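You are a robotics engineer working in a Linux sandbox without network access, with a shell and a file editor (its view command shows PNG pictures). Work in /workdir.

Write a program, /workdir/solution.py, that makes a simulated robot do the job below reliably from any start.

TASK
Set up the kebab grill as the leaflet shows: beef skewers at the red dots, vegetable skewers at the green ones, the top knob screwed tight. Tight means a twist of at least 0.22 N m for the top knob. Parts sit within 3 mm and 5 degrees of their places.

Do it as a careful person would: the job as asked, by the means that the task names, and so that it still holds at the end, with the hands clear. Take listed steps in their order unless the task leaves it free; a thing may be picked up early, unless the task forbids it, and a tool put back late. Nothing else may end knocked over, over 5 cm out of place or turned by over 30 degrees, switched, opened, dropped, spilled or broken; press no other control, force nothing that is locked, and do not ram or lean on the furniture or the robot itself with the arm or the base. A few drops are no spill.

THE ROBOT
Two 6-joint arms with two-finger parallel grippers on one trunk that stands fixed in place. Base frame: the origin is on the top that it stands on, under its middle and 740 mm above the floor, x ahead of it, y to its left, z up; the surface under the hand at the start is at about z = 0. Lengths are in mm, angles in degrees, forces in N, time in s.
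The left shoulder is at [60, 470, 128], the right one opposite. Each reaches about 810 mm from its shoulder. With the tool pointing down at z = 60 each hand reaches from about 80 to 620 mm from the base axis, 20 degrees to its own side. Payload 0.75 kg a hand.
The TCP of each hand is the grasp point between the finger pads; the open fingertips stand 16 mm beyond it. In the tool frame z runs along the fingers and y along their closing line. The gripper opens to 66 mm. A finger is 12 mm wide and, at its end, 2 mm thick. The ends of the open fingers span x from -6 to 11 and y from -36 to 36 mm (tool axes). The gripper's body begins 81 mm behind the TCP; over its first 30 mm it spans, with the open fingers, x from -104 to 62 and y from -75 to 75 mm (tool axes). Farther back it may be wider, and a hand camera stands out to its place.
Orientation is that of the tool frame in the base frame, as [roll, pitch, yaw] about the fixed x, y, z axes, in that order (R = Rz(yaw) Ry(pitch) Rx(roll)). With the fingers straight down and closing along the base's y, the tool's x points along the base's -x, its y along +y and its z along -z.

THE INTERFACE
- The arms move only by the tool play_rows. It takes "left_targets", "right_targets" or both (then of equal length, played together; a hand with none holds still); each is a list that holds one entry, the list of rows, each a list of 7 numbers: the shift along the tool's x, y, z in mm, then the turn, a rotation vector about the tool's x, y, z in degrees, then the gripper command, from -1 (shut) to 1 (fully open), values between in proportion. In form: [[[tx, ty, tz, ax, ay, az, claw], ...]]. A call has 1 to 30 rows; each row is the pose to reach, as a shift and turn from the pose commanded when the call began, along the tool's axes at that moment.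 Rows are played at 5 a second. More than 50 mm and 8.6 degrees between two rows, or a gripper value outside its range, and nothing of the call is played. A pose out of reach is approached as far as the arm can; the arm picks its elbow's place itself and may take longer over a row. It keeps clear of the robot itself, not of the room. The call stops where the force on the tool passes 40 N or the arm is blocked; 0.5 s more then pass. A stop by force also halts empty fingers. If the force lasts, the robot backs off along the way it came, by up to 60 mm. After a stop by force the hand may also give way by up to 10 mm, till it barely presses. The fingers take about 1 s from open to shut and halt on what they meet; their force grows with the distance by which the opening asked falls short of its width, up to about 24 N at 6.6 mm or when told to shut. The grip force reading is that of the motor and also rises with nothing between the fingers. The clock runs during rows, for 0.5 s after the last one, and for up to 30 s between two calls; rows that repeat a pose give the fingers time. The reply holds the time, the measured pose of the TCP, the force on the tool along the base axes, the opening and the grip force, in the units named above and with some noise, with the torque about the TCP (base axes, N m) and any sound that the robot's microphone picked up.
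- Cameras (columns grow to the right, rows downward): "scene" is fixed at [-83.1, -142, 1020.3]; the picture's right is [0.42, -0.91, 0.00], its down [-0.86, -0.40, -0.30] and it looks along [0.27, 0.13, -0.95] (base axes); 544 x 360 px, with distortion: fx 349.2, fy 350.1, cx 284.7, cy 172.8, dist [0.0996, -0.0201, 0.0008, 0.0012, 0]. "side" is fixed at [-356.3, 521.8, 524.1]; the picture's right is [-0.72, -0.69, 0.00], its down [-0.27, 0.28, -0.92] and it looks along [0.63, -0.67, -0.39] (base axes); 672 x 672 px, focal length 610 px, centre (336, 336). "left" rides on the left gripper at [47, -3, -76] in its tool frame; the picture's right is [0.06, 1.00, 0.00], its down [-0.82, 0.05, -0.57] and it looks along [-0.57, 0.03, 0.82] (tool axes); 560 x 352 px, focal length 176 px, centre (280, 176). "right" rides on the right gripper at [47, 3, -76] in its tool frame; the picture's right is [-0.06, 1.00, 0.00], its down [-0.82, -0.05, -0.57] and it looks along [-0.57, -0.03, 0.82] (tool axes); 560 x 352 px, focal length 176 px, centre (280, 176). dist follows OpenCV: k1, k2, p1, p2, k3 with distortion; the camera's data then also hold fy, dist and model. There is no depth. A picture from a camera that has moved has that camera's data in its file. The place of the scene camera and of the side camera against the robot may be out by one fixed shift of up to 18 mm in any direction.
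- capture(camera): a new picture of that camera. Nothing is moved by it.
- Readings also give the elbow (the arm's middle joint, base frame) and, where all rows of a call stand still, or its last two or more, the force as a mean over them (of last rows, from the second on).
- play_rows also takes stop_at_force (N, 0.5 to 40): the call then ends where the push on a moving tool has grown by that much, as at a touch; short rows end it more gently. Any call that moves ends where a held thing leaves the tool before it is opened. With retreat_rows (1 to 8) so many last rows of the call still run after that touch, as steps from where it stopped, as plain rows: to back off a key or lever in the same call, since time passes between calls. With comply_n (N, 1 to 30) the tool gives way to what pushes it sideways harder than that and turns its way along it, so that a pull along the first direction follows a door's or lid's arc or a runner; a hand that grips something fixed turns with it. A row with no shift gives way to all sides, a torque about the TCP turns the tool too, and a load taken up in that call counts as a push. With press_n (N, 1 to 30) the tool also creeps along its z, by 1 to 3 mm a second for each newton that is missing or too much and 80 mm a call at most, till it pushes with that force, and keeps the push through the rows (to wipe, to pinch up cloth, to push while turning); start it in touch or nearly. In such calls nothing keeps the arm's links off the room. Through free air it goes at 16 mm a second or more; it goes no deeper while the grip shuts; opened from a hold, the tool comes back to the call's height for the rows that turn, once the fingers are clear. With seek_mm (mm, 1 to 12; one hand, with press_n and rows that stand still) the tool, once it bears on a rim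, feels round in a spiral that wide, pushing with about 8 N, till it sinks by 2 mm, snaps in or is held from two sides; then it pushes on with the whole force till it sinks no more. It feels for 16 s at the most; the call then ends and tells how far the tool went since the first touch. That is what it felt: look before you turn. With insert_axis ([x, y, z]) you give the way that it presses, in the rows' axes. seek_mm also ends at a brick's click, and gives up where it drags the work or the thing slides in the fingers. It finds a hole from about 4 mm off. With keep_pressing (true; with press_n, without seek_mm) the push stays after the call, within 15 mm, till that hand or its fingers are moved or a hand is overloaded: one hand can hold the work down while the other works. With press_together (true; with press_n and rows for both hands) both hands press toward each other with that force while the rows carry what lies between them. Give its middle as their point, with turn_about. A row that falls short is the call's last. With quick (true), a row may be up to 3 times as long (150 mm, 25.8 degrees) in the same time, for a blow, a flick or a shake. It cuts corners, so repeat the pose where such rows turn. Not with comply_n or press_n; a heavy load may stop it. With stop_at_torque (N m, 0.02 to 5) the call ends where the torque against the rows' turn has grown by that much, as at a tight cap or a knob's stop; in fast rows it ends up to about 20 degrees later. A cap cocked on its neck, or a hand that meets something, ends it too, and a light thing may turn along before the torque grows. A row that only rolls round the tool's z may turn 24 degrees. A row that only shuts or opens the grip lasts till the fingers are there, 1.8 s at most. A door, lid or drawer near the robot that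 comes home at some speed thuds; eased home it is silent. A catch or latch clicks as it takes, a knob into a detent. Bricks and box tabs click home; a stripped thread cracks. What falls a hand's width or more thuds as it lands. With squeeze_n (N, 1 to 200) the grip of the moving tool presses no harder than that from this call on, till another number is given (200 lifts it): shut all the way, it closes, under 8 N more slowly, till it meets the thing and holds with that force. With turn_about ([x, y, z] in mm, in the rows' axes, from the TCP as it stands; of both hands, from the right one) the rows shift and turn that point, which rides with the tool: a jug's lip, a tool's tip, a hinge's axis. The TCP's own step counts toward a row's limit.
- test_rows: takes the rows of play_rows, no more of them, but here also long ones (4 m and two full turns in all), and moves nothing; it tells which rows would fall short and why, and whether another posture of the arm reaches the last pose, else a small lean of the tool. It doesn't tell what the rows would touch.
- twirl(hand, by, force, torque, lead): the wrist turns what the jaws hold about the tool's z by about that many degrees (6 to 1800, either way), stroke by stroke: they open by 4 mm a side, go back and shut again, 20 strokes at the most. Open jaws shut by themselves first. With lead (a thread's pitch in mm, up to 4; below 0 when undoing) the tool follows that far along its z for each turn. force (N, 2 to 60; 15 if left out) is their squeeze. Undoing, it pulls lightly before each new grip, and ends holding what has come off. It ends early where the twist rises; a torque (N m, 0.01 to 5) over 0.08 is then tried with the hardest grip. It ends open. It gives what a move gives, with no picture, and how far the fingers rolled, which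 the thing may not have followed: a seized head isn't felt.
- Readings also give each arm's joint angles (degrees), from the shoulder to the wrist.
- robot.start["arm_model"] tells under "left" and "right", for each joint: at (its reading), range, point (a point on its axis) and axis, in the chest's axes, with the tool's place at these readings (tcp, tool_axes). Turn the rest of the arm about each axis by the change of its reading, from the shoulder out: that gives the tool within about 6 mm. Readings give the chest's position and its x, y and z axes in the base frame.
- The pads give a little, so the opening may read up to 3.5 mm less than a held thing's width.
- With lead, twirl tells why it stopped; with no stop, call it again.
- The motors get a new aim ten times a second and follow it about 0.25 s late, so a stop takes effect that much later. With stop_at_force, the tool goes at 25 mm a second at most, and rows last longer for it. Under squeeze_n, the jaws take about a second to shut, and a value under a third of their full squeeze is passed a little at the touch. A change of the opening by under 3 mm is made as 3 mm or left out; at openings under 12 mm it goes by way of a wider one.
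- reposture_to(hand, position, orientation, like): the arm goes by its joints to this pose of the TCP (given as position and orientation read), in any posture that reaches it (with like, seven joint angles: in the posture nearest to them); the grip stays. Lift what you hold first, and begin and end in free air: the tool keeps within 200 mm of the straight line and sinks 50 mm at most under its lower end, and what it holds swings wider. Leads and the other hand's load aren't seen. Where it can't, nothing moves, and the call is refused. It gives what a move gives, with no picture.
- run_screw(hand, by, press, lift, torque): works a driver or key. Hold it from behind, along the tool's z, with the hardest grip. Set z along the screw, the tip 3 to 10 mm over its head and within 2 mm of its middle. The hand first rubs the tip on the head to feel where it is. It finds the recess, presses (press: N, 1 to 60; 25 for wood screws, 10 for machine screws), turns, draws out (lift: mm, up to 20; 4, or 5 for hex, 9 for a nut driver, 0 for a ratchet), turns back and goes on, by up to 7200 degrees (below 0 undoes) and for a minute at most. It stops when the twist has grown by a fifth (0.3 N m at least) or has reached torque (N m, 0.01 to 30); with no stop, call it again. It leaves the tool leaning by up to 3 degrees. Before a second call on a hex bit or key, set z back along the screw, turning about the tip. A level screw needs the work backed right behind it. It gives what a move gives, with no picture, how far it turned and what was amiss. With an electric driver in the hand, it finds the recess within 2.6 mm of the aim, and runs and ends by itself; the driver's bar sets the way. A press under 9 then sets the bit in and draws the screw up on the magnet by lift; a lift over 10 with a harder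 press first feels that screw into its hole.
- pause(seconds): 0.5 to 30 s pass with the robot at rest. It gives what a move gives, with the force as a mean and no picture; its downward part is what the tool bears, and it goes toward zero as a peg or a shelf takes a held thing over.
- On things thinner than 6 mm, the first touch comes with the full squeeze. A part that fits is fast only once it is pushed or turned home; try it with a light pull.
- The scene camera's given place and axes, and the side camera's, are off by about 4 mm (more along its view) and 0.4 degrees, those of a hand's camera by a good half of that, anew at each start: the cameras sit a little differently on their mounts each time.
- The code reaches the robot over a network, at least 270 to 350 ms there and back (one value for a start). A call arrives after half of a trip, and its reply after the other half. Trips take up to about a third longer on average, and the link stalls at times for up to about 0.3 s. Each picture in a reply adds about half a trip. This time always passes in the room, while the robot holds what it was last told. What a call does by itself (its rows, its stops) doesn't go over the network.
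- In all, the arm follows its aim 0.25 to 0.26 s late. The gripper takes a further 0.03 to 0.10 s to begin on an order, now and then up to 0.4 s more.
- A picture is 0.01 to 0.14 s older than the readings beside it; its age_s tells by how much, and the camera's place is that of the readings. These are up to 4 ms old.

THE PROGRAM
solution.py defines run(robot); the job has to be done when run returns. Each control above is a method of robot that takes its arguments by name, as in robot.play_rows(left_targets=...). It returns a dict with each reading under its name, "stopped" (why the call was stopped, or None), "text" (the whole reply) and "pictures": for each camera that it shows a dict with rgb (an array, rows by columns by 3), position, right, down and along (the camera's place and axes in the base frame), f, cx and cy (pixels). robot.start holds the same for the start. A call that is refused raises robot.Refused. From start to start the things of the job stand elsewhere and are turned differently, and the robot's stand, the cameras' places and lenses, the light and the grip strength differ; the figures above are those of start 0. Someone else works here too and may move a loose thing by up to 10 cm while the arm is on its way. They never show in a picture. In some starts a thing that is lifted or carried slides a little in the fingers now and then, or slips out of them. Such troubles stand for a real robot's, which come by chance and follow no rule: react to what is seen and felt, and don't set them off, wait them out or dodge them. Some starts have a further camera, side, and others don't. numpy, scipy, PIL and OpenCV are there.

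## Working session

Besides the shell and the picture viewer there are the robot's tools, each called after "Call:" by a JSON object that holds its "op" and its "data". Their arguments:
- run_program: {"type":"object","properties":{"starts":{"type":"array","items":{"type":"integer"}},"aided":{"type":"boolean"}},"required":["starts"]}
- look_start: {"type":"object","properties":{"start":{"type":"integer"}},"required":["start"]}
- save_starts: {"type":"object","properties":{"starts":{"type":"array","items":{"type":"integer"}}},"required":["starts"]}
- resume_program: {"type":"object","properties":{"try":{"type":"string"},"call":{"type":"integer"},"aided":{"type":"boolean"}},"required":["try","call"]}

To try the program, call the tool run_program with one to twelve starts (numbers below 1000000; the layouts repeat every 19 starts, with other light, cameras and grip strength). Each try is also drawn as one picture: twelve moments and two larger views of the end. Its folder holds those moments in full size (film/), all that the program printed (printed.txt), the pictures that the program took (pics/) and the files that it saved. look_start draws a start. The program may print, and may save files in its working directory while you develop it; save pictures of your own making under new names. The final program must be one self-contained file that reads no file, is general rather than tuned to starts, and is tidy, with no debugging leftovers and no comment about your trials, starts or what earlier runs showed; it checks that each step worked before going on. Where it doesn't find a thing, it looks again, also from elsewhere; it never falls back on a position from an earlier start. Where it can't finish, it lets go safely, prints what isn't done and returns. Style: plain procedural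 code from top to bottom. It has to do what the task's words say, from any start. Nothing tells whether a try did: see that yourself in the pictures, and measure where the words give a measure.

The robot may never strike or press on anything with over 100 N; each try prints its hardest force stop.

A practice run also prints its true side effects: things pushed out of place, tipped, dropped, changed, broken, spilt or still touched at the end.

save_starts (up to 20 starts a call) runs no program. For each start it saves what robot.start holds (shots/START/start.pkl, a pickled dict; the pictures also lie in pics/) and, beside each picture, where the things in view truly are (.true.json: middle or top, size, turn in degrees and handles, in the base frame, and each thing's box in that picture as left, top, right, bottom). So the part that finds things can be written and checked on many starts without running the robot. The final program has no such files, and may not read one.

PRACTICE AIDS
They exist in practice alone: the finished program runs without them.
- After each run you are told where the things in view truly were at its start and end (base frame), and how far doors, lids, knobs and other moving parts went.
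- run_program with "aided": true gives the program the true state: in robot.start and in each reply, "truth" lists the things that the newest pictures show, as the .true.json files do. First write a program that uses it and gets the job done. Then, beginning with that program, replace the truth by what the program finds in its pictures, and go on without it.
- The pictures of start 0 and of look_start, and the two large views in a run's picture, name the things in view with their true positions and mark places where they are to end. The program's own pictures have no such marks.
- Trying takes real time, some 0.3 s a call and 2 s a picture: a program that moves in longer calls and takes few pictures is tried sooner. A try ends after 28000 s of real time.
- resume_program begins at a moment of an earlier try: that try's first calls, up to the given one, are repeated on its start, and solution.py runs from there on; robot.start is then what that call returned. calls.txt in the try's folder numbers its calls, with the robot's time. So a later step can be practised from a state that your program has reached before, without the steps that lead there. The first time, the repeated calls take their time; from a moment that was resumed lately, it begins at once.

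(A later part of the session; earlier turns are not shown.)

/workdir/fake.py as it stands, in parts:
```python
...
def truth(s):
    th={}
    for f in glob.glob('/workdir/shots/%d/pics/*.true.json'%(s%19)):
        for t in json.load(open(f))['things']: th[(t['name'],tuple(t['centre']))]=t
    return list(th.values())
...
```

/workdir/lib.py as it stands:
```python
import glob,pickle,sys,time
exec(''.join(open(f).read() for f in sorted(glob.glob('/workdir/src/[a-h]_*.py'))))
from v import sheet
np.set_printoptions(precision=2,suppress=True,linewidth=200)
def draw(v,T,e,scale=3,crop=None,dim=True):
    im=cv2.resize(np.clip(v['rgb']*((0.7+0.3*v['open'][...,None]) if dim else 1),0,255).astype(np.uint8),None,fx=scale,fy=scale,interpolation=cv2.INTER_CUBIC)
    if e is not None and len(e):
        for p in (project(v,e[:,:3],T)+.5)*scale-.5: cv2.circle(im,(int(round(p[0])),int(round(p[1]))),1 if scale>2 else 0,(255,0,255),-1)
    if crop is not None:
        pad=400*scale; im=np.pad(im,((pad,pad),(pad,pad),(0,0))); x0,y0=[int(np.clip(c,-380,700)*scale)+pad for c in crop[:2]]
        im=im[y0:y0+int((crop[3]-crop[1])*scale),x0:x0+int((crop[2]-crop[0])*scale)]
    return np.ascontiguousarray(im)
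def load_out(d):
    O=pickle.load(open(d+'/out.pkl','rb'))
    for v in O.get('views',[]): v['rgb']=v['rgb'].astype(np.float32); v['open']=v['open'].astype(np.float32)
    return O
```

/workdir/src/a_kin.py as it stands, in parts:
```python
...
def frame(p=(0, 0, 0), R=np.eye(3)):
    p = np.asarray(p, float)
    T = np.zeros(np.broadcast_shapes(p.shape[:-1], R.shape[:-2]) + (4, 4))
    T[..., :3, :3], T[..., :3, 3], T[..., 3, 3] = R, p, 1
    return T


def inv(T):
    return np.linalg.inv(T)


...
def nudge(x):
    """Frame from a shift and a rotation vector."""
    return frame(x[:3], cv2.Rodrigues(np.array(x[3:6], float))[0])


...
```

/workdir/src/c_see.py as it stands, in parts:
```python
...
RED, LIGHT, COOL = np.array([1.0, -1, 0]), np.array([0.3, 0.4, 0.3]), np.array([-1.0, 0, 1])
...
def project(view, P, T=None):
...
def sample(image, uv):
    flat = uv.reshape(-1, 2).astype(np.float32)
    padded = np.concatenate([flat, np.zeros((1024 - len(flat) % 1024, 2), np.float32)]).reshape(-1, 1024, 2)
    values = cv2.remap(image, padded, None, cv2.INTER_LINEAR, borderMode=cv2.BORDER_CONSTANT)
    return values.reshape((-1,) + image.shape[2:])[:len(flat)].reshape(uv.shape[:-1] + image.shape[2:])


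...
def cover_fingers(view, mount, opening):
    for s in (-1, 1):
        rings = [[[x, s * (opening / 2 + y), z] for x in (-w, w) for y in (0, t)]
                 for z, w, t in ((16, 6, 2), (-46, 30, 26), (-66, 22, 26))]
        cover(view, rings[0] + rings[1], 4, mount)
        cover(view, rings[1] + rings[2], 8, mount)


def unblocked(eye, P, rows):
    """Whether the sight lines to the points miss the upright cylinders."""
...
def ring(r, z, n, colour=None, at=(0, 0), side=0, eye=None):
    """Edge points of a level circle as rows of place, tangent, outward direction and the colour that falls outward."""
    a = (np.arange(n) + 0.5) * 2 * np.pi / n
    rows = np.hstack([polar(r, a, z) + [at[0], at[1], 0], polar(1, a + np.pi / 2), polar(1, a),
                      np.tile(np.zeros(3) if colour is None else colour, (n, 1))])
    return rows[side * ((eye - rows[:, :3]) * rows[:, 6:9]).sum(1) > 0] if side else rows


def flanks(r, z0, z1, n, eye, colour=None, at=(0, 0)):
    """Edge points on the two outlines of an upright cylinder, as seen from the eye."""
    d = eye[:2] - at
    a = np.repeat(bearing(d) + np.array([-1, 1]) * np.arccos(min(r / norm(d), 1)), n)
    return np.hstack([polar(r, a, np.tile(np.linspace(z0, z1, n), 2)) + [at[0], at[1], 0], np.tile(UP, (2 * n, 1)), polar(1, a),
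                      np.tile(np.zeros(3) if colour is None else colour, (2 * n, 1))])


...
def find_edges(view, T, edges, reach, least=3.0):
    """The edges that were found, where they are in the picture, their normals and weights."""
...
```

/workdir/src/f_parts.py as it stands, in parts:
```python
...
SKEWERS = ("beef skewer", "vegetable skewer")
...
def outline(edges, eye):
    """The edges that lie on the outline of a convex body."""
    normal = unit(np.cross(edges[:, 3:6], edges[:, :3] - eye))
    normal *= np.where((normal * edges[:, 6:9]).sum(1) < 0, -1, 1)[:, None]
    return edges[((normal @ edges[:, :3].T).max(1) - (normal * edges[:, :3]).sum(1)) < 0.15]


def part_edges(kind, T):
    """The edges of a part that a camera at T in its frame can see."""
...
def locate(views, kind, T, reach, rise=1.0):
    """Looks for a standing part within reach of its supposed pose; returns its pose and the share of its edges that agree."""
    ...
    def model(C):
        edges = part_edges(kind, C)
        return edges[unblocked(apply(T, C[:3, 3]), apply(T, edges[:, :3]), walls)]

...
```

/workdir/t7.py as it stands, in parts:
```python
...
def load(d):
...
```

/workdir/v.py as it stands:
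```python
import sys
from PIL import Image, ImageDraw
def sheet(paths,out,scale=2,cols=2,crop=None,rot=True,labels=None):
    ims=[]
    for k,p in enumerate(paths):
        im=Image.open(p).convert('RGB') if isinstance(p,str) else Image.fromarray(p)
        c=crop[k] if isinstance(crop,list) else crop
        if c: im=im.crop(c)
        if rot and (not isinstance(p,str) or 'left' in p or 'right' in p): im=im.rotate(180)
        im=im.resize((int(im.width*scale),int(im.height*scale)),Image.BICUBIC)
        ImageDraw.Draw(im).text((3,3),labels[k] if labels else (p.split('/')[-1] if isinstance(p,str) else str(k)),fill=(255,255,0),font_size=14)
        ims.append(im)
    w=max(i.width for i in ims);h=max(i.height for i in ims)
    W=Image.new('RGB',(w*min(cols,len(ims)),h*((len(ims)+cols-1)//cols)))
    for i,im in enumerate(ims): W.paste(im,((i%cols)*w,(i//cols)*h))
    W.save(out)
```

```bash
cd /workdir && cat >> lib.py <<'E'
def load_run(d):
    from PIL import Image
    O=pickle.load(open(d+'/out.pkl','rb')); files=sorted(f for f in glob.glob(d+'/pics/*.png') if not f.split('/')[-1].startswith('000'))
    V={}
    for v,f in zip(O['views'],files):
        v['rgb']=np.asarray(Image.open(f).convert('RGB'),np.float32); v['open']=np.ones(v['rgb'].shape[:2],np.float32); V[v['n']]=v
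        if 'hand' in v: cover_fingers(v,O['arms'][v['hand']]['mount'],v['opening'])
    O['V']=V; return O
def held_pic(v,scale=2,crop=(140,20,420,300),G='G1'):
    if G in v:
        C=v[G]@inv(v['holder'])@v['T']; return draw(v,C,part_edges(v['kind'],C),scale,crop,False)
    return draw(v,None,None,scale,crop,False)
E
ls runs/007_start0/pics | sed -n 9,14p; python - <<'E'
exec(open('lib.py').read())
O=load_run('runs/007_start0'); V=O['V']
ns=[16,17,18,19,20,21,22,23,24,25,26,29]
sheet([held_pic(V[n],1.5 if 0 else 2,(130,0,430,352)) for n in ns],'view/a.png',0.75,4,labels=[str(n) for n in ns])
E
```

```text
009_scene.json
009_scene.png
012_left.json
012_left.png
017_left.json
017_left.png
```

View /workdir/view/a.png

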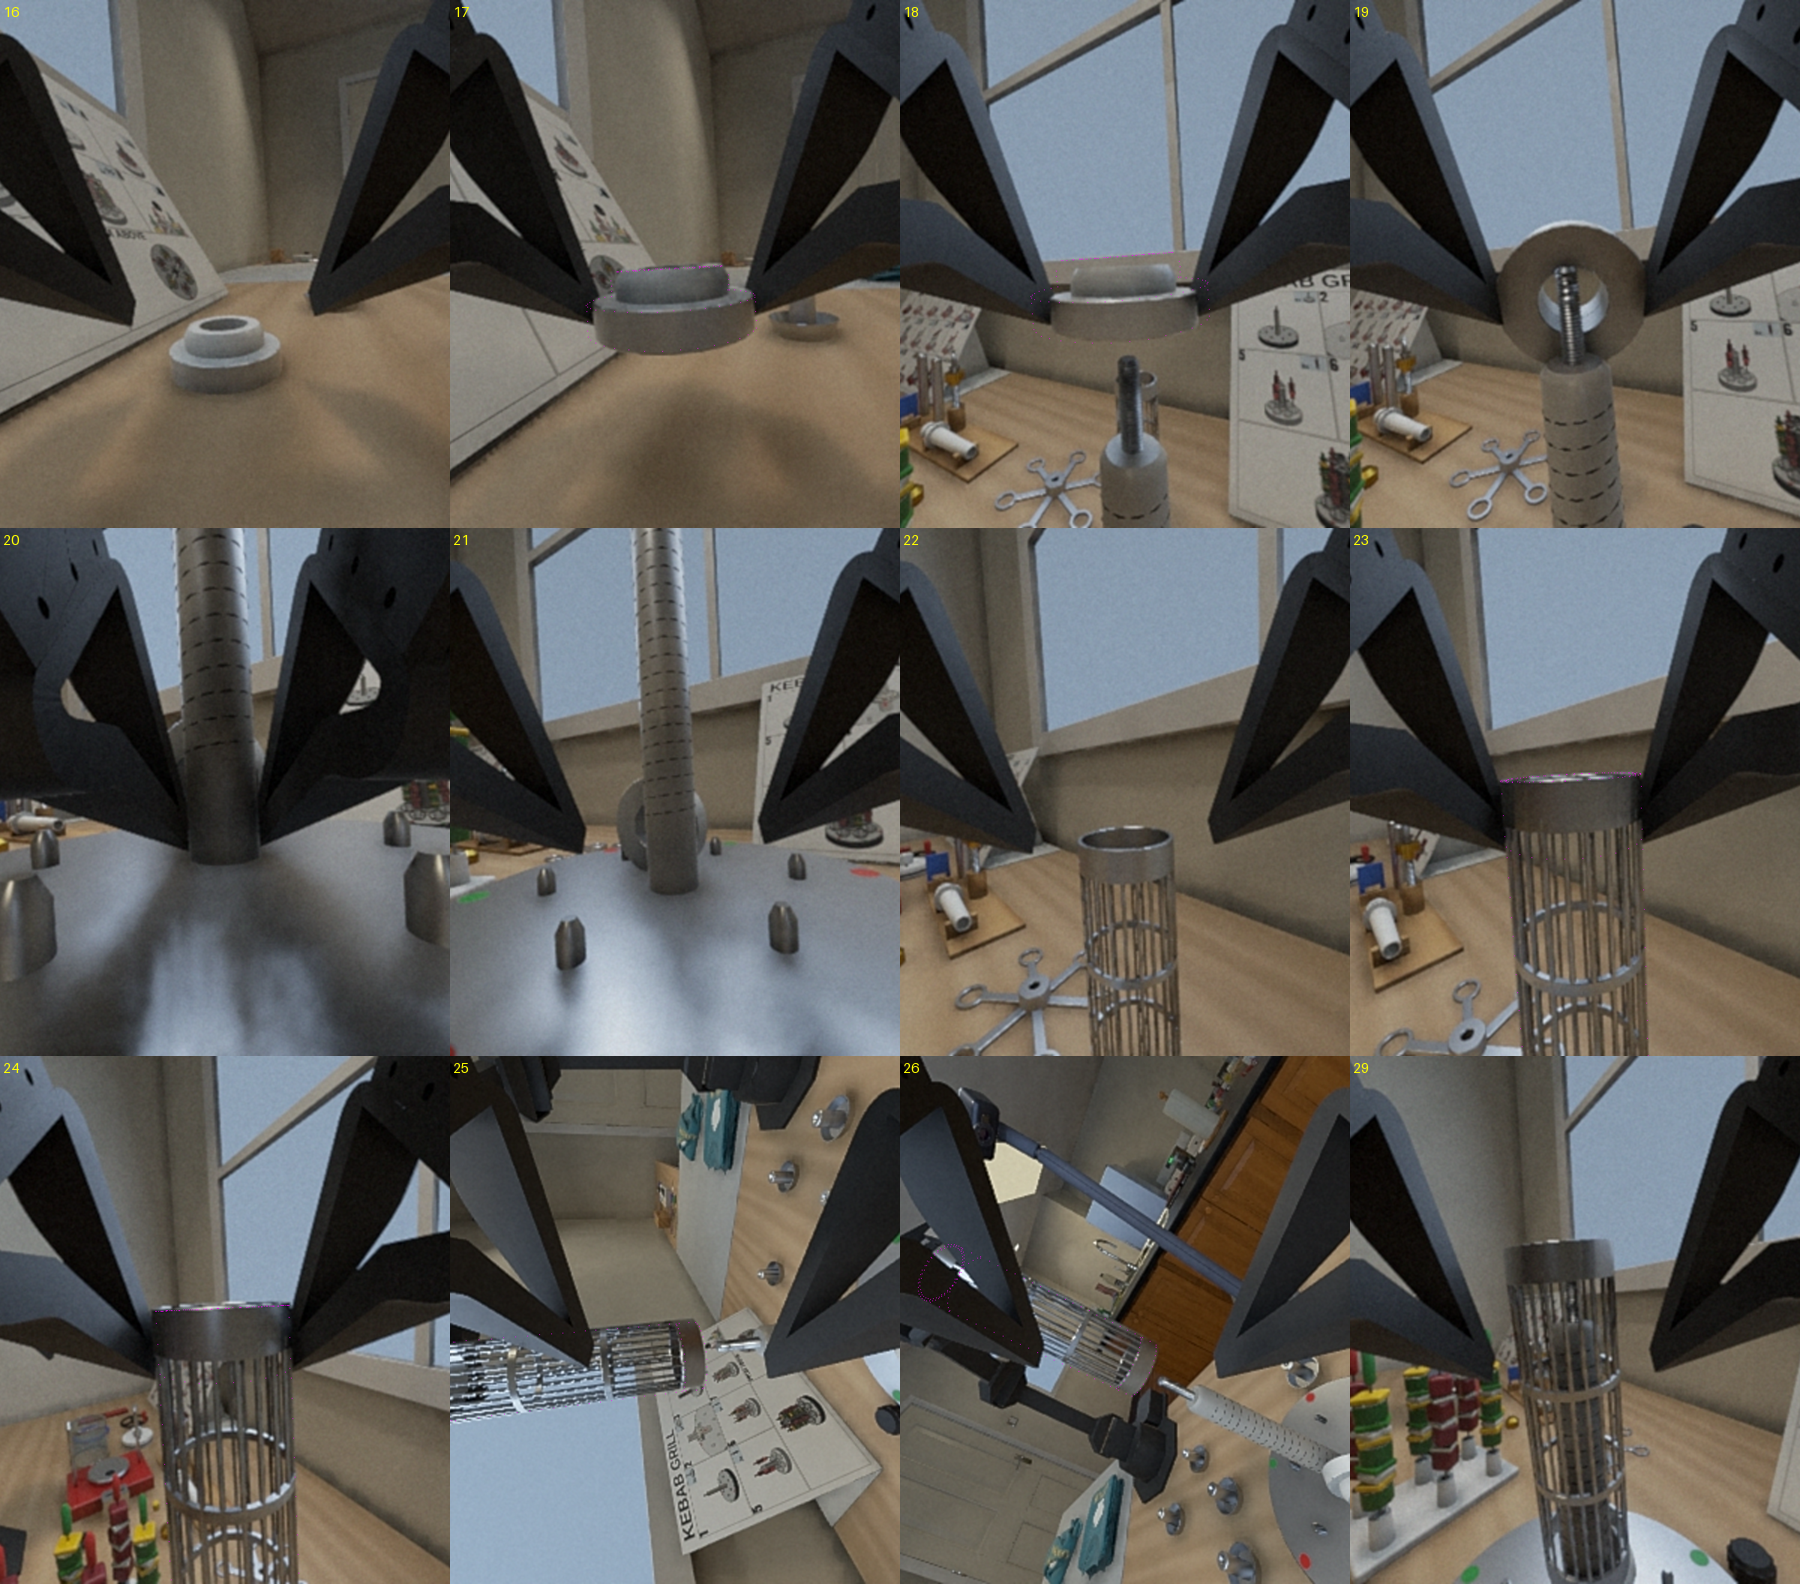

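```bash
cd /workdir && python - <<'E'
exec(open('lib.py').read())
ims=[];lab=[]
for s,ns in ((0,(17,31,37)),(12,(17,23,29)),(5,(17,))):
    V=load_run('runs/007_start%d'%s)['V']
    for n in ns:
        for G in ('G0','G1') if s!=5 and n!=29 else ('G0',):
            ims.append(held_pic(V[n],3,(205,85,355,235),G)); lab.append('%d %d %s'%(s,n,G))
sheet(ims,'view/a.png',1,4,labels=lab)
E
```

```text
(no output)
```

View /workdir/view/a.png

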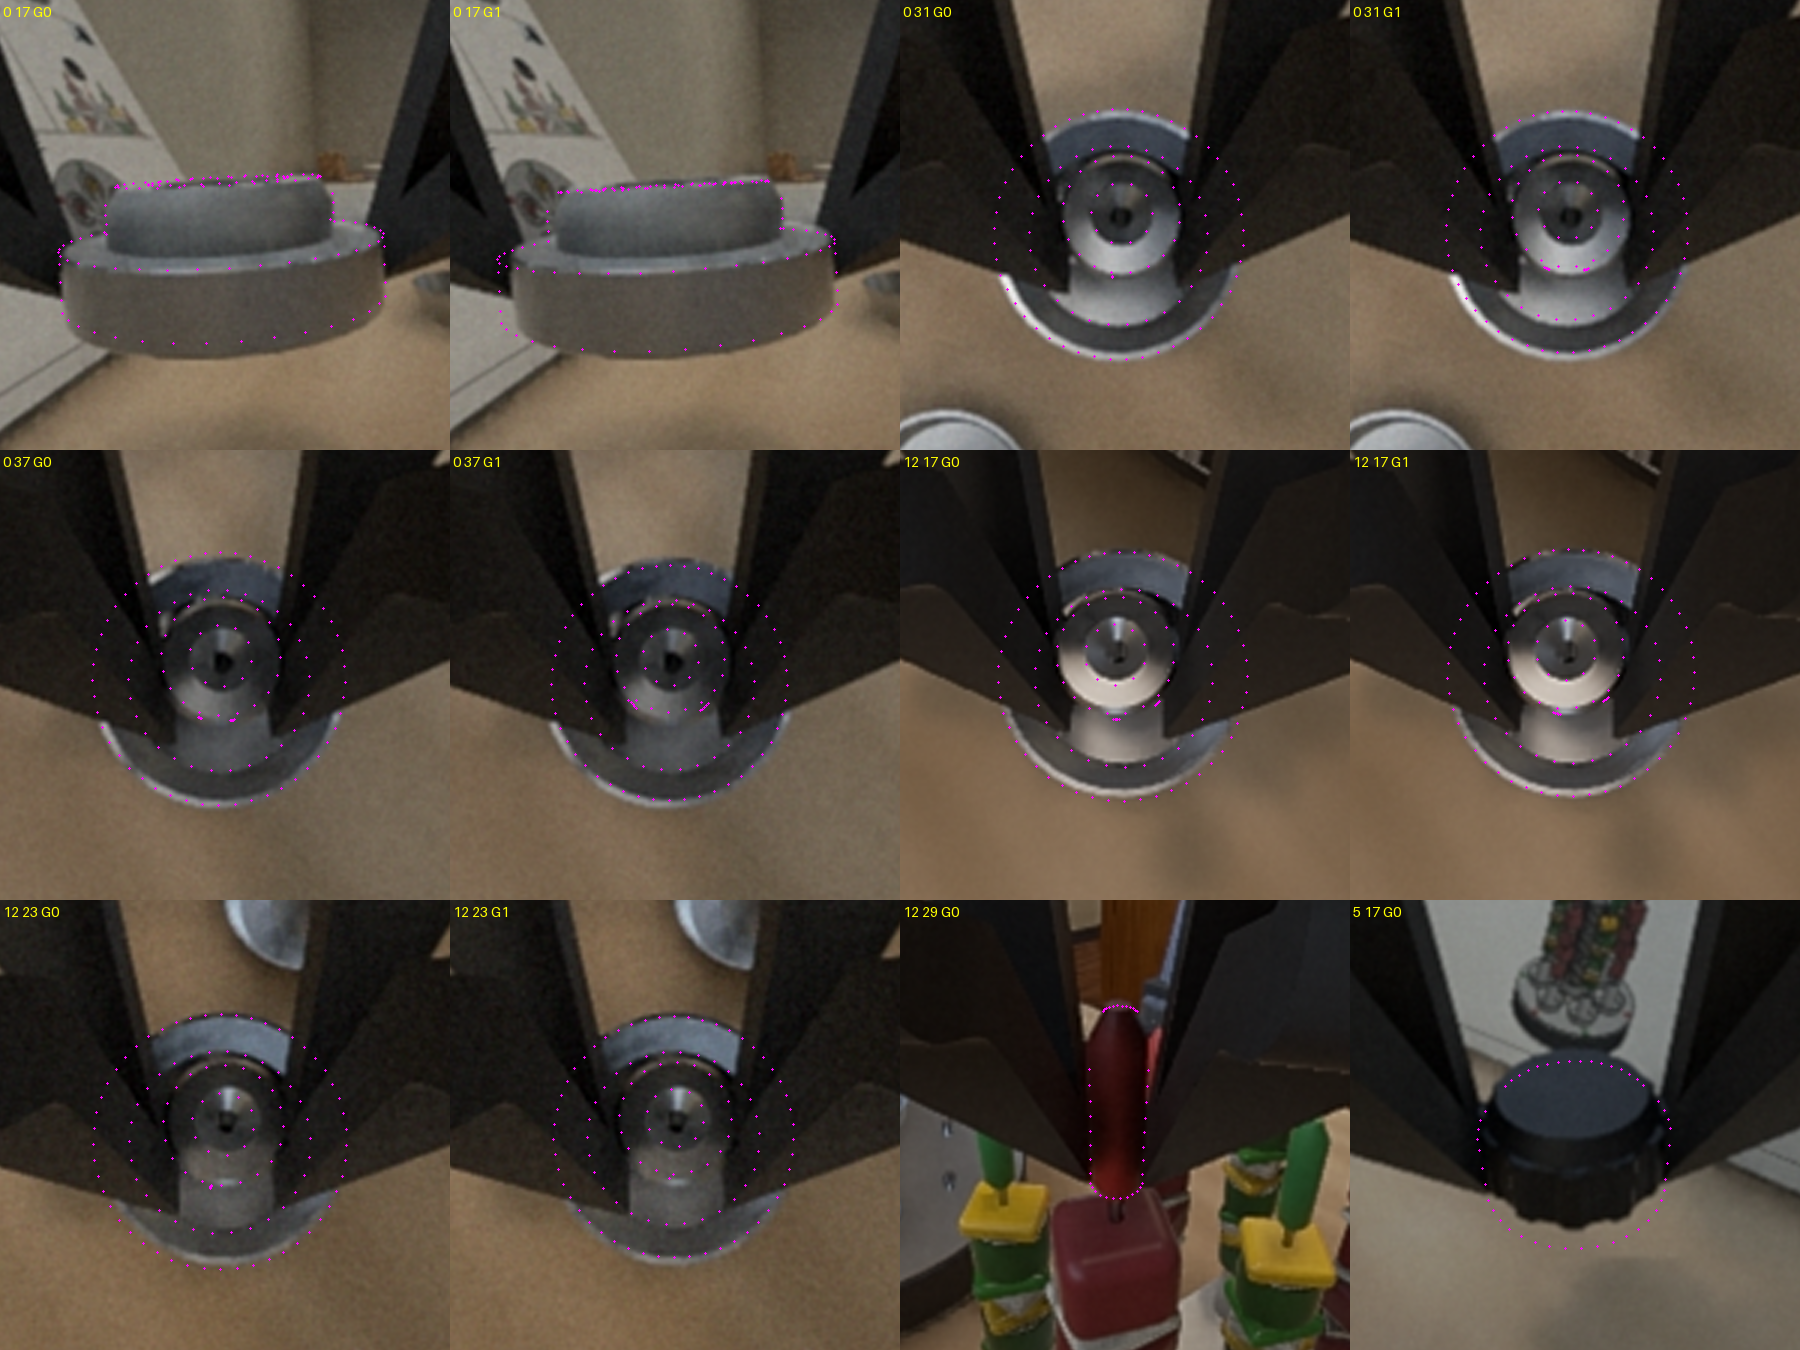

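```bash
cd /workdir && python - <<'E'
exec(open('lib.py').read())
ims=[];lab=[]
O=load_run('runs/007_start12'); V=O['V']
for n in (30,31,38,39):
    v=V[n]; C=v['G0']@inv(v['holder'])@v['T']; c=project(v,[0,0,8],C)
    e=np.vstack([flanks(2,0,30,7,C[:3,3])]); ims.append(draw(v,C,e,4,(c[0]-50,c[1]-50,c[0]+50,c[1]+50),False)); lab.append(str(n))
O=load_run('runs/007_start5'); V=O['V']
for n in (16,18,19,20,21,22,34,36):
    ims.append(cv2.resize(held_pic(V[n],3,(200,95,360,255),'G0'),(400,400))); lab.append('k%d'%n)
sheet(ims,'view/a.png',1,4,labels=lab)
print([t for t in O['trace'] if t[0]==68][0][2]['text'])
E
```

```text
clock: 224.3
left_position: [229.8, 499.4, 355.9]
left_orientation: [-179.3, 25.9, -169.5]
left_force: [0.4, -0.7, 0.0]
left_moment: [0.01, -0.01, 0.01]
left_opening: 65.9
left_grasp_force: 0.1
left_joint angles: [-10.6, -45.4, 0.0, 104.4, 0.7, 95.2, -0.1]
left_elbow: [-108.9, 437.9, 380.9]
right_position: [273.0, -16.4, 270.1]
right_orientation: [-178.1, 21.4, -155.4]
right_force: [-3.1, -8.3, -2.8]
right_moment: [0.07, -0.04, 0.1]
right_opening: 30.4
right_grasp_force: 32.7
right_joint angles: [71.5, 20.5, 0.0, 56.5, -16.8, 89.5, 45.4]
right_elbow: [111.0, -318.0, 388.1]
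right joints allow a turn about the tool's z of: [120.0, -220.0]
chest position: [-0.0, 0.2, 128.0]
chest axes: [[1.0, 0.0, 0.0], [0.0, 1.0, 0.0], [0.0, 0.0, 1.0]]
```

View /workdir/view/a.png

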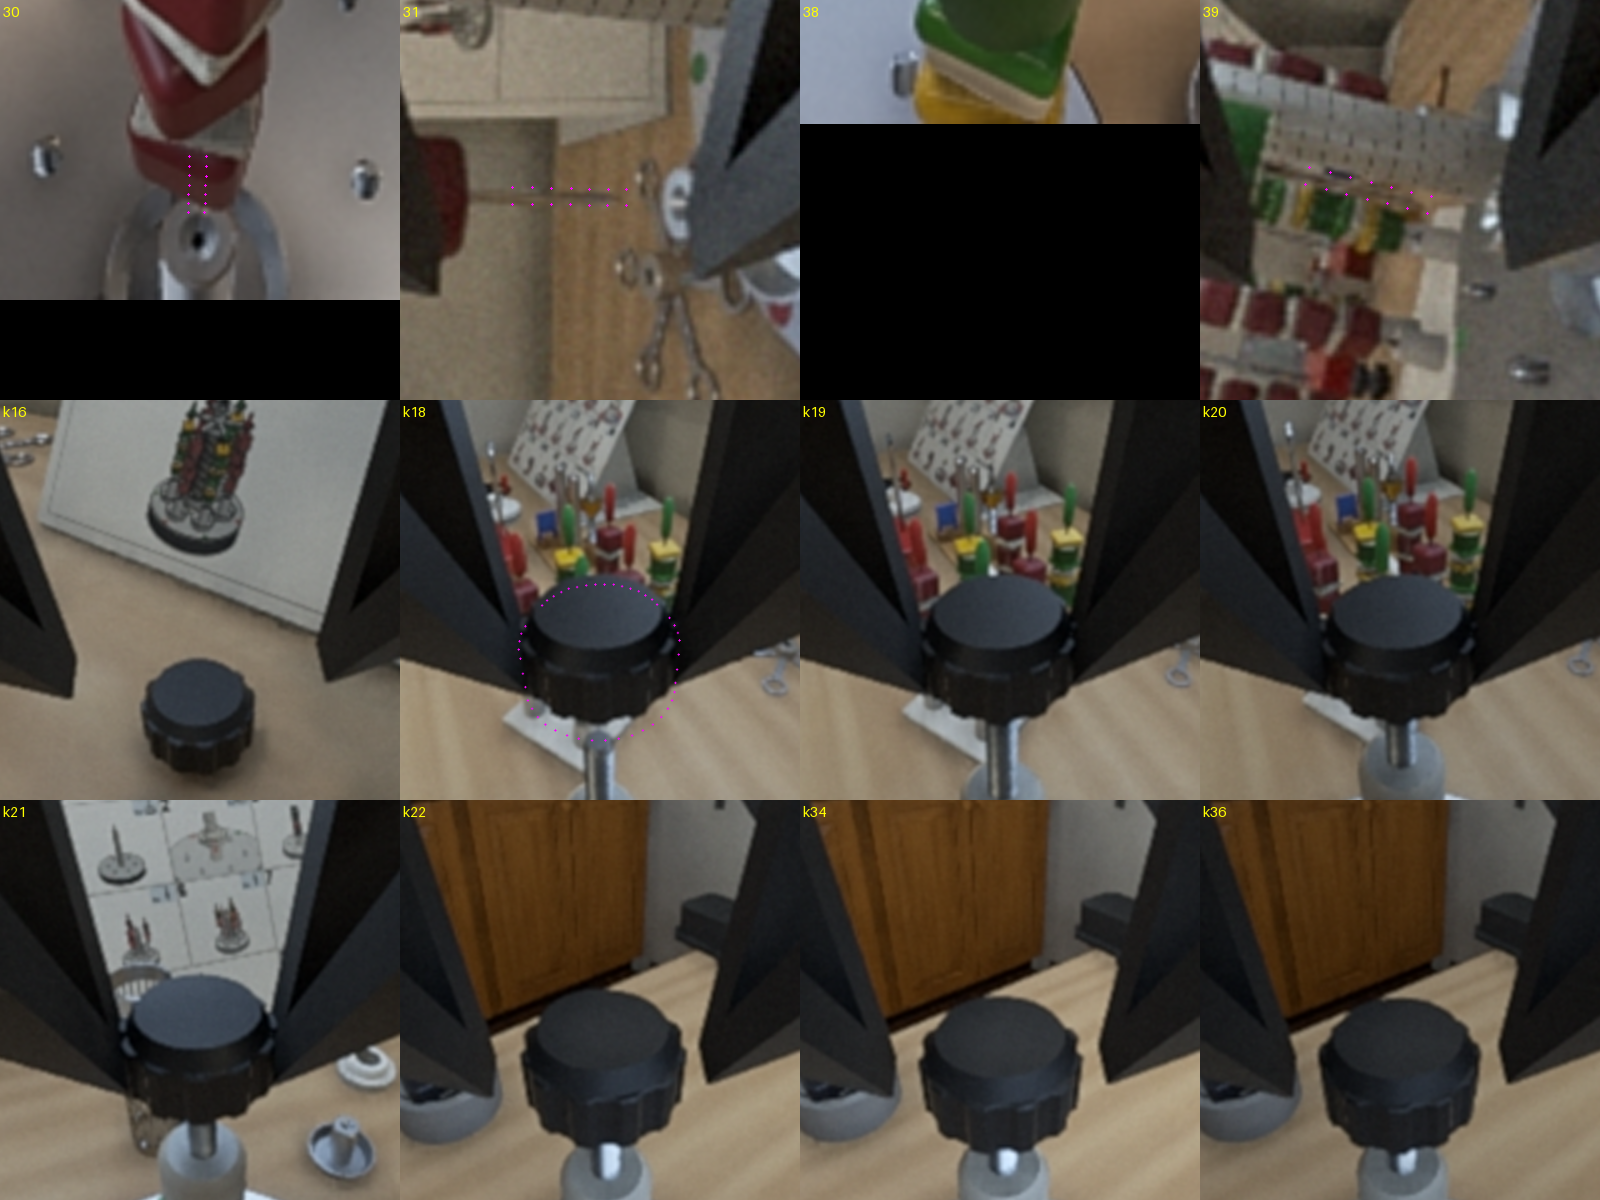

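```bash
cd /workdir && cat > t30.py <<'E'
exec(open('lib.py').read()); exec(open('fake.py').read())
print({t['name']:t['size'] for t in truth(0)})
K={'heater collar':'collar','heater guard':'guard','drip cup':'cup','top star':'star','knob':'knob','beef skewer':'beef skewer','vegetable skewer':'vegetable skewer'}
INST={}
for s in (0,12,13):
    O=load_out('runs/006_start%d'%s)
    for name,k in K.items():
        if k=='star': continue
        vs=[v for v in O['views'] if v.get('name')==name]
        T,_=locate(vs,k,frame([*vs[0]['p'][:2],O['grill']['T'][2,3]+1+(12 if 'skew' in k else 0)]),8); INST.setdefault(k,[]).append((T,vs,.002))
def held(run,ns):
    V=load_run(run)['V']
    for n in ns: v=V[n]; INST[v['kind']].append((v['holder']@inv(v['G0']),[v],.03))
held('runs/007_start0',(17,31,37,23)); held('runs/007_start12',(17,23,29,37)); held('runs/007_start5',(17,))
V=load_run('runs/007_start5')['V']; G=load_run('runs/007_start5')['grill']['T']
for n,z in ((22,247),(26,245.8),(30,244.5),(34,243.3)): INST['knob'].append((G@frame([0,0,z]),[V[n]],.002))
def dims(kind,model,D0,sd={},r=55,zc=10,show=None):
    inst=INST[kind]; keys=list(D0); n=len(keys); x0=np.r_[[D0[k] for k in keys],np.zeros(6*len(inst))]; x=x0.copy()
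    sig=np.r_[[sd.get(k,2) for k in keys],np.concatenate([[2,2,2,i[2],i[2],1e-4] for i in inst])]
    def EP(x,i,v):
        T=inv(inst[i][0]@frame([0,0,zc])@nudge(x[n+6*i:n+6*i+6])@frame([0,0,-zc]))@v['T']; return T,model(dict(zip(keys,x[:n])),T[:3,3])
    for reach in (6,5,4,3,2,2,1.5,1.5):
        A=np.diag(sig**-2.); b=(x-x0)/sig**2; rs=[]
        for i,(_,vs,_) in enumerate(inst):
            for v in vs:
                T,(e,ok)=EP(x,i,v); ok=ok&(sample(v['open'],project(v,e[:,:3],T))>.99); f,uv,nn,w=find_edges(v,T,e[ok],reach)
                idx=np.flatnonzero(ok)[[int(np.flatnonzero((e[ok][:,:9]==p).all(1))[0]) for p in f[:,:9]]]
                def m(x): T,(e,_)=EP(x,i,v); return ((project(v,e[idx,:3],T)-uv)*nn).sum(1)
                r0=m(x); J=np.zeros((len(r0),len(x)))
                for j in [*range(n),*range(n+6*i,n+6*i+6)]: J[:,j]=(m(x+np.eye(len(x))[j]*1e-4)-r0)/1e-4
                w=w/(1+(r0/(.3*reach))**2)**2/.4**2
                A+=(J.T*w)@J; b+=J.T@(w*r0); rs.append((np.abs(r0)<.7).sum()/ok.sum())
        x=x-np.linalg.solve(A,b)
    print(kind,{k:round(float(a),1) for k,a in zip(keys,x)},np.array(rs)); print((x[n:].reshape(-1,6)*[1,1,1,57,57,0])[:,:5].round(1).tolist())
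    ims=[]
    for i,(_,vs,_) in enumerate(inst):
        for v in vs:
            T,(e,ok)=EP(x,i,v); c=project(v,[0,0,zc],T); ims.append(cv2.resize(draw(v,T,e[ok],4,(c[0]-r,c[1]-r,c[0]+r,c[1]+r),False),(440,440),interpolation=cv2.INTER_AREA))
    return [ims[i] for i in show]
def pack(eye,rings,sides,blocks,colour=None,hull=False):
    E=[];ok=[]
    for r,z,n,side in rings:
        e=ring(r,z,n,colour); E.append(e); ok.append(side*((eye-e[:,:3])*e[:,6:9]).sum(1)>0 if side else np.ones(n,bool))
    for r,z0,z1,n in sides: E.append(flanks(r,z0,z1,n,eye,colour)); ok.append(np.ones(2*n,bool))
    E=np.vstack(E); ok=np.concatenate(ok)&unblocked(eye,E[:,:3],blocks)
    if hull: o=outline(E,eye); ok&=(E[:,None,:3]==o[None,:,:3]).all(-1).any(1)
    return E,ok
if __name__=='__main__':
  ims=[]
  ims+=dims('collar',lambda d,eye:pack(eye,[(d['rf'],d['zf'],40,0),(d['rb'],20,30,0),(d['ri'],20,24,0),(28,d['z0'],40,1),(d['rb2'],d['zf'],30,1)],[(28,2,8,3),(d['rb2'],13,16,3)],[[0,0,d['rb']-.5,0,19.5],[0,0,27,1,d['zf']-.5]]),dict(rf=27.5,zf=11,rb=18,ri=12.4,z0=0,rb2=20),r=62,show=(1,3,6))
  ims+=dims('cup',lambda d,eye:pack(eye,[(d['ro'],d['zr'],44,0),(d['ri'],d['zr'],44,0),(d['rs'],42,20,0),(d['rc'],42,12,0),(d['rb'],d['zb'],40,0)],[(d['rs2'],15,38,6)],[[0,0,8.5,0,41]]),dict(ro=26,ri=24.5,zr=13,rs=9.3,rc=4.7,rb=20.3,zb=2.9,rs2=9.9),zc=25,show=(1,2,6,8))
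  ims+=dims('knob',lambda d,eye:pack(eye,[(d['rt'],22,30,0),(d['ro'],d['zo'],36,0),(d['ro'],d['z0'],36,0)],[(d['ro'],9,14,3)],[[0,0,1,0,1]],-LIGHT,True),dict(rt=13.5,ro=16,zo=16,z0=6),r=45,show=(1,3,6,7,9))
  for k,c in zip(SKEWERS,(RED,-RED)):
    ims+=dims(k,lambda d,eye:pack(eye,[(d['rt'],190,16,0),(d['rh'],d['z1'],24,0),(d['rh'],d['z0'],24,0),(d['r2'],d['z0']-2,24,0)],[(d['rh'],162,178,6)],[[0,0,1,0,1]],c,True),dict(rt=2,rh=4.8,z1=182,z0=158,r2=3),r=40,zc=172,show=(1,6))
  sheet(ims,'view/a.png',1,4)
E
python t30.py
```

```text
{'kebab grill base': [206.0, 206.0, 254.0], 'heater collar': [56.0, 56.0, 20.0], 'heater guard': [46.0, 46.0, 164.0], 'drip cup': [52.0, 49.0, 42.0], 'beef skewer': [27.0, 26.0, 190.0], 'vegetable skewer': [27.0, 26.0, 190.0], 'top star': [128.0, 145.0, 16.0]}Traceback (most recent call last):
  File "/workdir/t30.py", line 10, in <module>
    T,_=locate(vs,k,frame([*vs[0]['p'][:2],O['grill']['T'][2,3]+1+(12 if 'skew' in k else 0)]),8); INST.setdefault(k,[]).append((T,vs,.002))
        ~~~~~~^^^^^^^^^^^^^^^^^^^^^^^^^^^^^^^^^^^^^^^^^^^^^^^^^^^^^^^^^^^^^^^^^^^^^^^^^^^^^^^^^^^
  File "<string>", line 805, in locate
  File "<string>", line 799, in walls_round
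    return _nx.concatenate(arrs, 0, dtype=dtype, casting=casting)
           ~~~~~~~~~~~~~~~^^^^^^^^^^^^^^^^^^^^^^^^^^^^^^^^^^^^^^^
ValueError: need at least one array to concatenate
```

View /workdir/view/a.png

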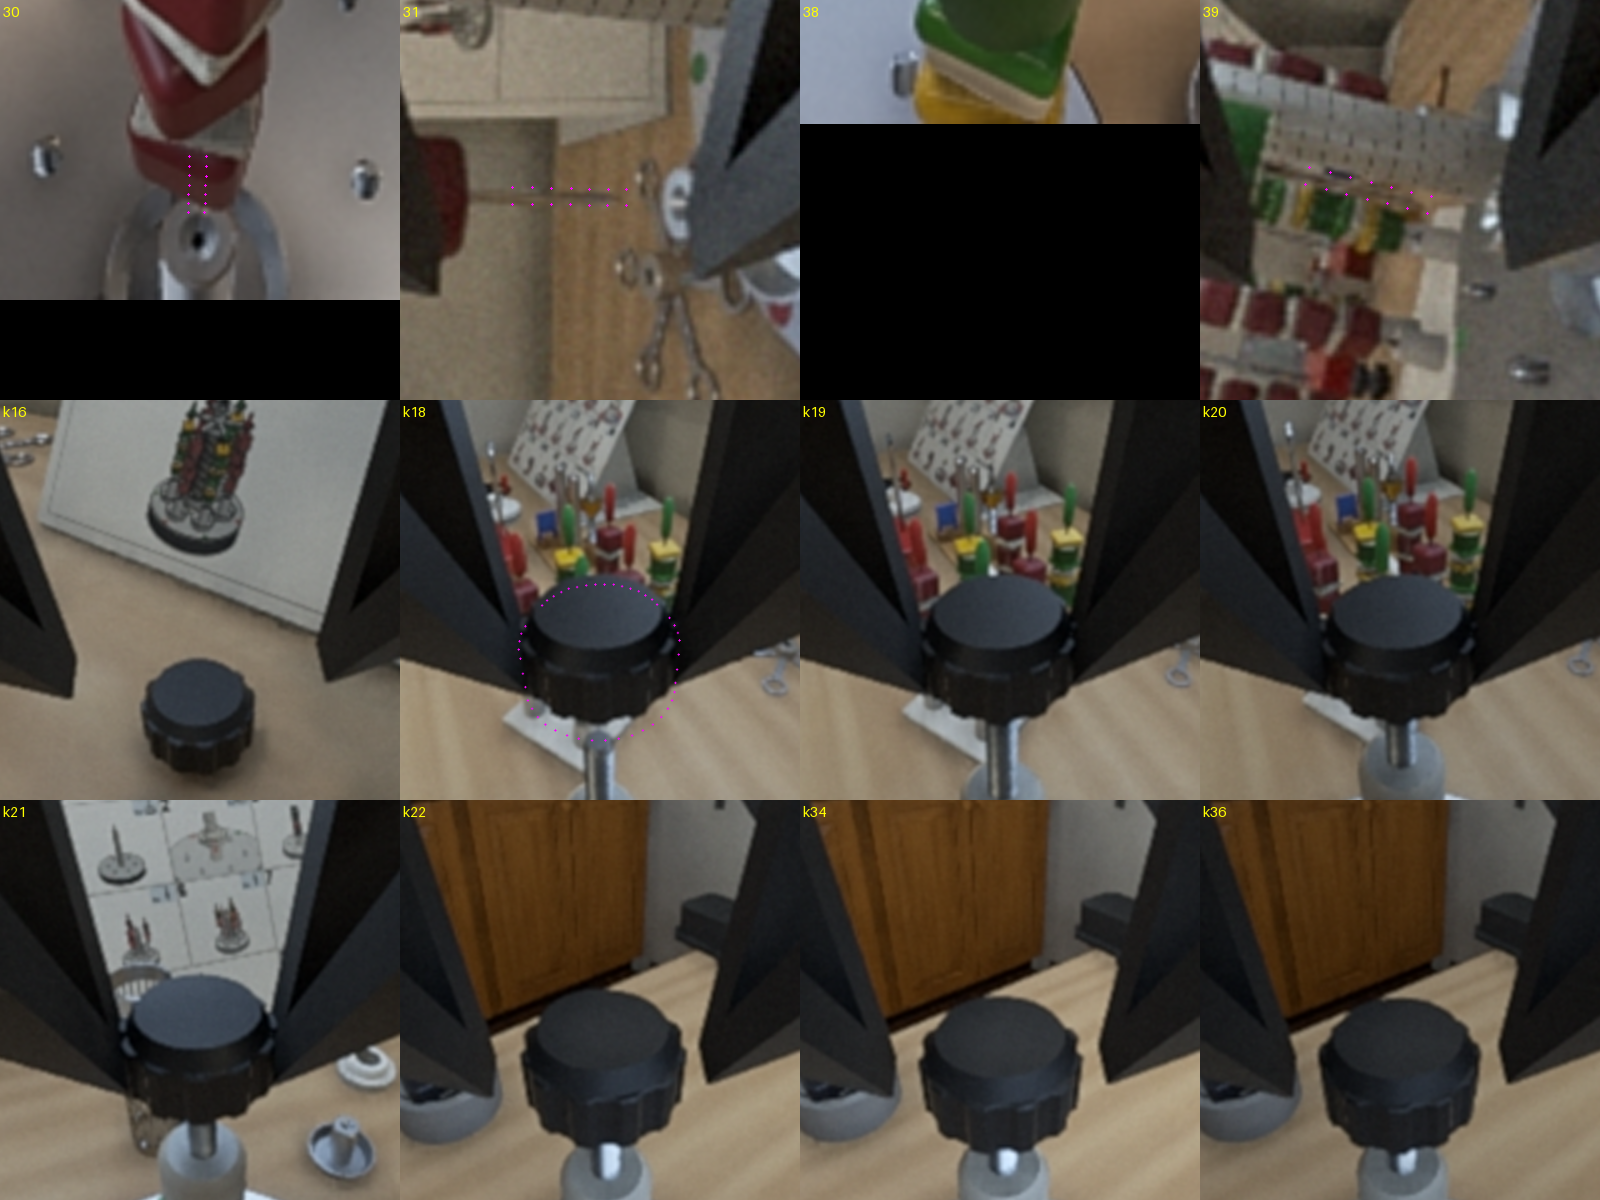

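```bash
cd /workdir && echo "posts['mast']=np.array([[0,0,55,0,110.]])" >> lib.py && python t30.py
```

```text
{'kebab grill base': [206.0, 206.0, 254.0], 'heater collar': [56.0, 56.0, 20.0], 'heater guard': [46.0, 46.0, 164.0], 'drip cup': [52.0, 49.0, 42.0], 'beef skewer': [27.0, 26.0, 190.0], 'vegetable skewer': [27.0, 26.0, 190.0], 'top star': [128.0, 145.0, 16.0]}
collar {'rf': 27.9, 'zf': 9.7, 'rb': 18.1, 'ri': 12.3, 'z0': -1.5, 'rb2': 20.3} [0.92 0.82 0.9  0.91 0.8  0.9  0.68]
[[-0.0, -0.0, 0.1, 0.0, -0.0], [0.0, 0.0, 0.0, 0.0, 0.0], [-0.0, 0.1, 0.2, -0.0, 0.0], [0.7, -1.2, -0.8, 2.2, -0.1]]
cup {'ro': 25.6, 'ri': 25.6, 'zr': 12.8, 'rs': 9.0, 'rc': 5.0, 'rb': 20.2, 'zb': 3.3, 'rs2': 9.7} [0.8  0.77 0.83 0.76 0.77 0.69 0.76 0.7  0.71 0.93]
[[0.3, -0.2, 0.1, 0.0, -0.1], [0.2, -0.4, 0.2, -0.0, -0.0], [0.1, 0.4, 0.3, 0.0, 0.1], [0.2, 0.1, -5.1, -0.1, 0.4], [0.0, -0.2, -3.9, 0.5, 0.1], [0.8, 1.2, -3.4, 0.2, 0.5], [1.3, 0.4, -4.4, -0.5, -0.5]]
knob {'rt': 12.9, 'ro': 16.8, 'zo': 16.4, 'z0': 6.7} [0.74 0.76 0.84 0.82 0.7  0.9  0.57 0.54 0.59 0.63 0.63]
[[-0.0, 0.6, -0.7, 0.0, 0.0], [0.1, 0.5, -0.7, 0.0, -0.0], [0.2, -0.1, -0.5, -0.0, -0.0], [2.2, 2.3, 0.2, -1.5, -0.2], [0.4, 0.2, -0.9, -0.0, -0.0], [0.7, 0.0, -0.7, -0.0, 0.0], [0.5, -0.0, -0.5, -0.0, 0.0], [0.5, -0.2, -0.6, -0.0, 0.0]]
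beef skewer {'rt': 2.6, 'rh': 4.8, 'z1': 185.1, 'z0': 156.2, 'r2': 3.3} [0.86 0.91 1.   0.83 0.86 0.91 0.67]
[[-0.2, -0.0, 0.8, 0.0, -0.0], [-0.1, -0.0, 0.1, 0.0, 0.0], [-0.1, 0.0, 0.0, 0.0, 0.0], [-0.1, 0.1, 0.0, 0.0, 0.0]]
vegetable skewer {'rt': 1.3, 'rh': 4.6, 'z1': 182.7, 'z0': 155.6, 'r2': 3.6} [0.66 0.88 0.73 0.88 0.92 0.93 1.  ]
[[-0.4, 0.0, 1.8, -0.0, 0.0], [-0.3, 0.2, 0.8, -0.0, 0.0], [-0.2, -0.0, 1.7, 0.0, 0.0], [-0.5, -0.3, 0.8, -0.2, -0.0]]
```

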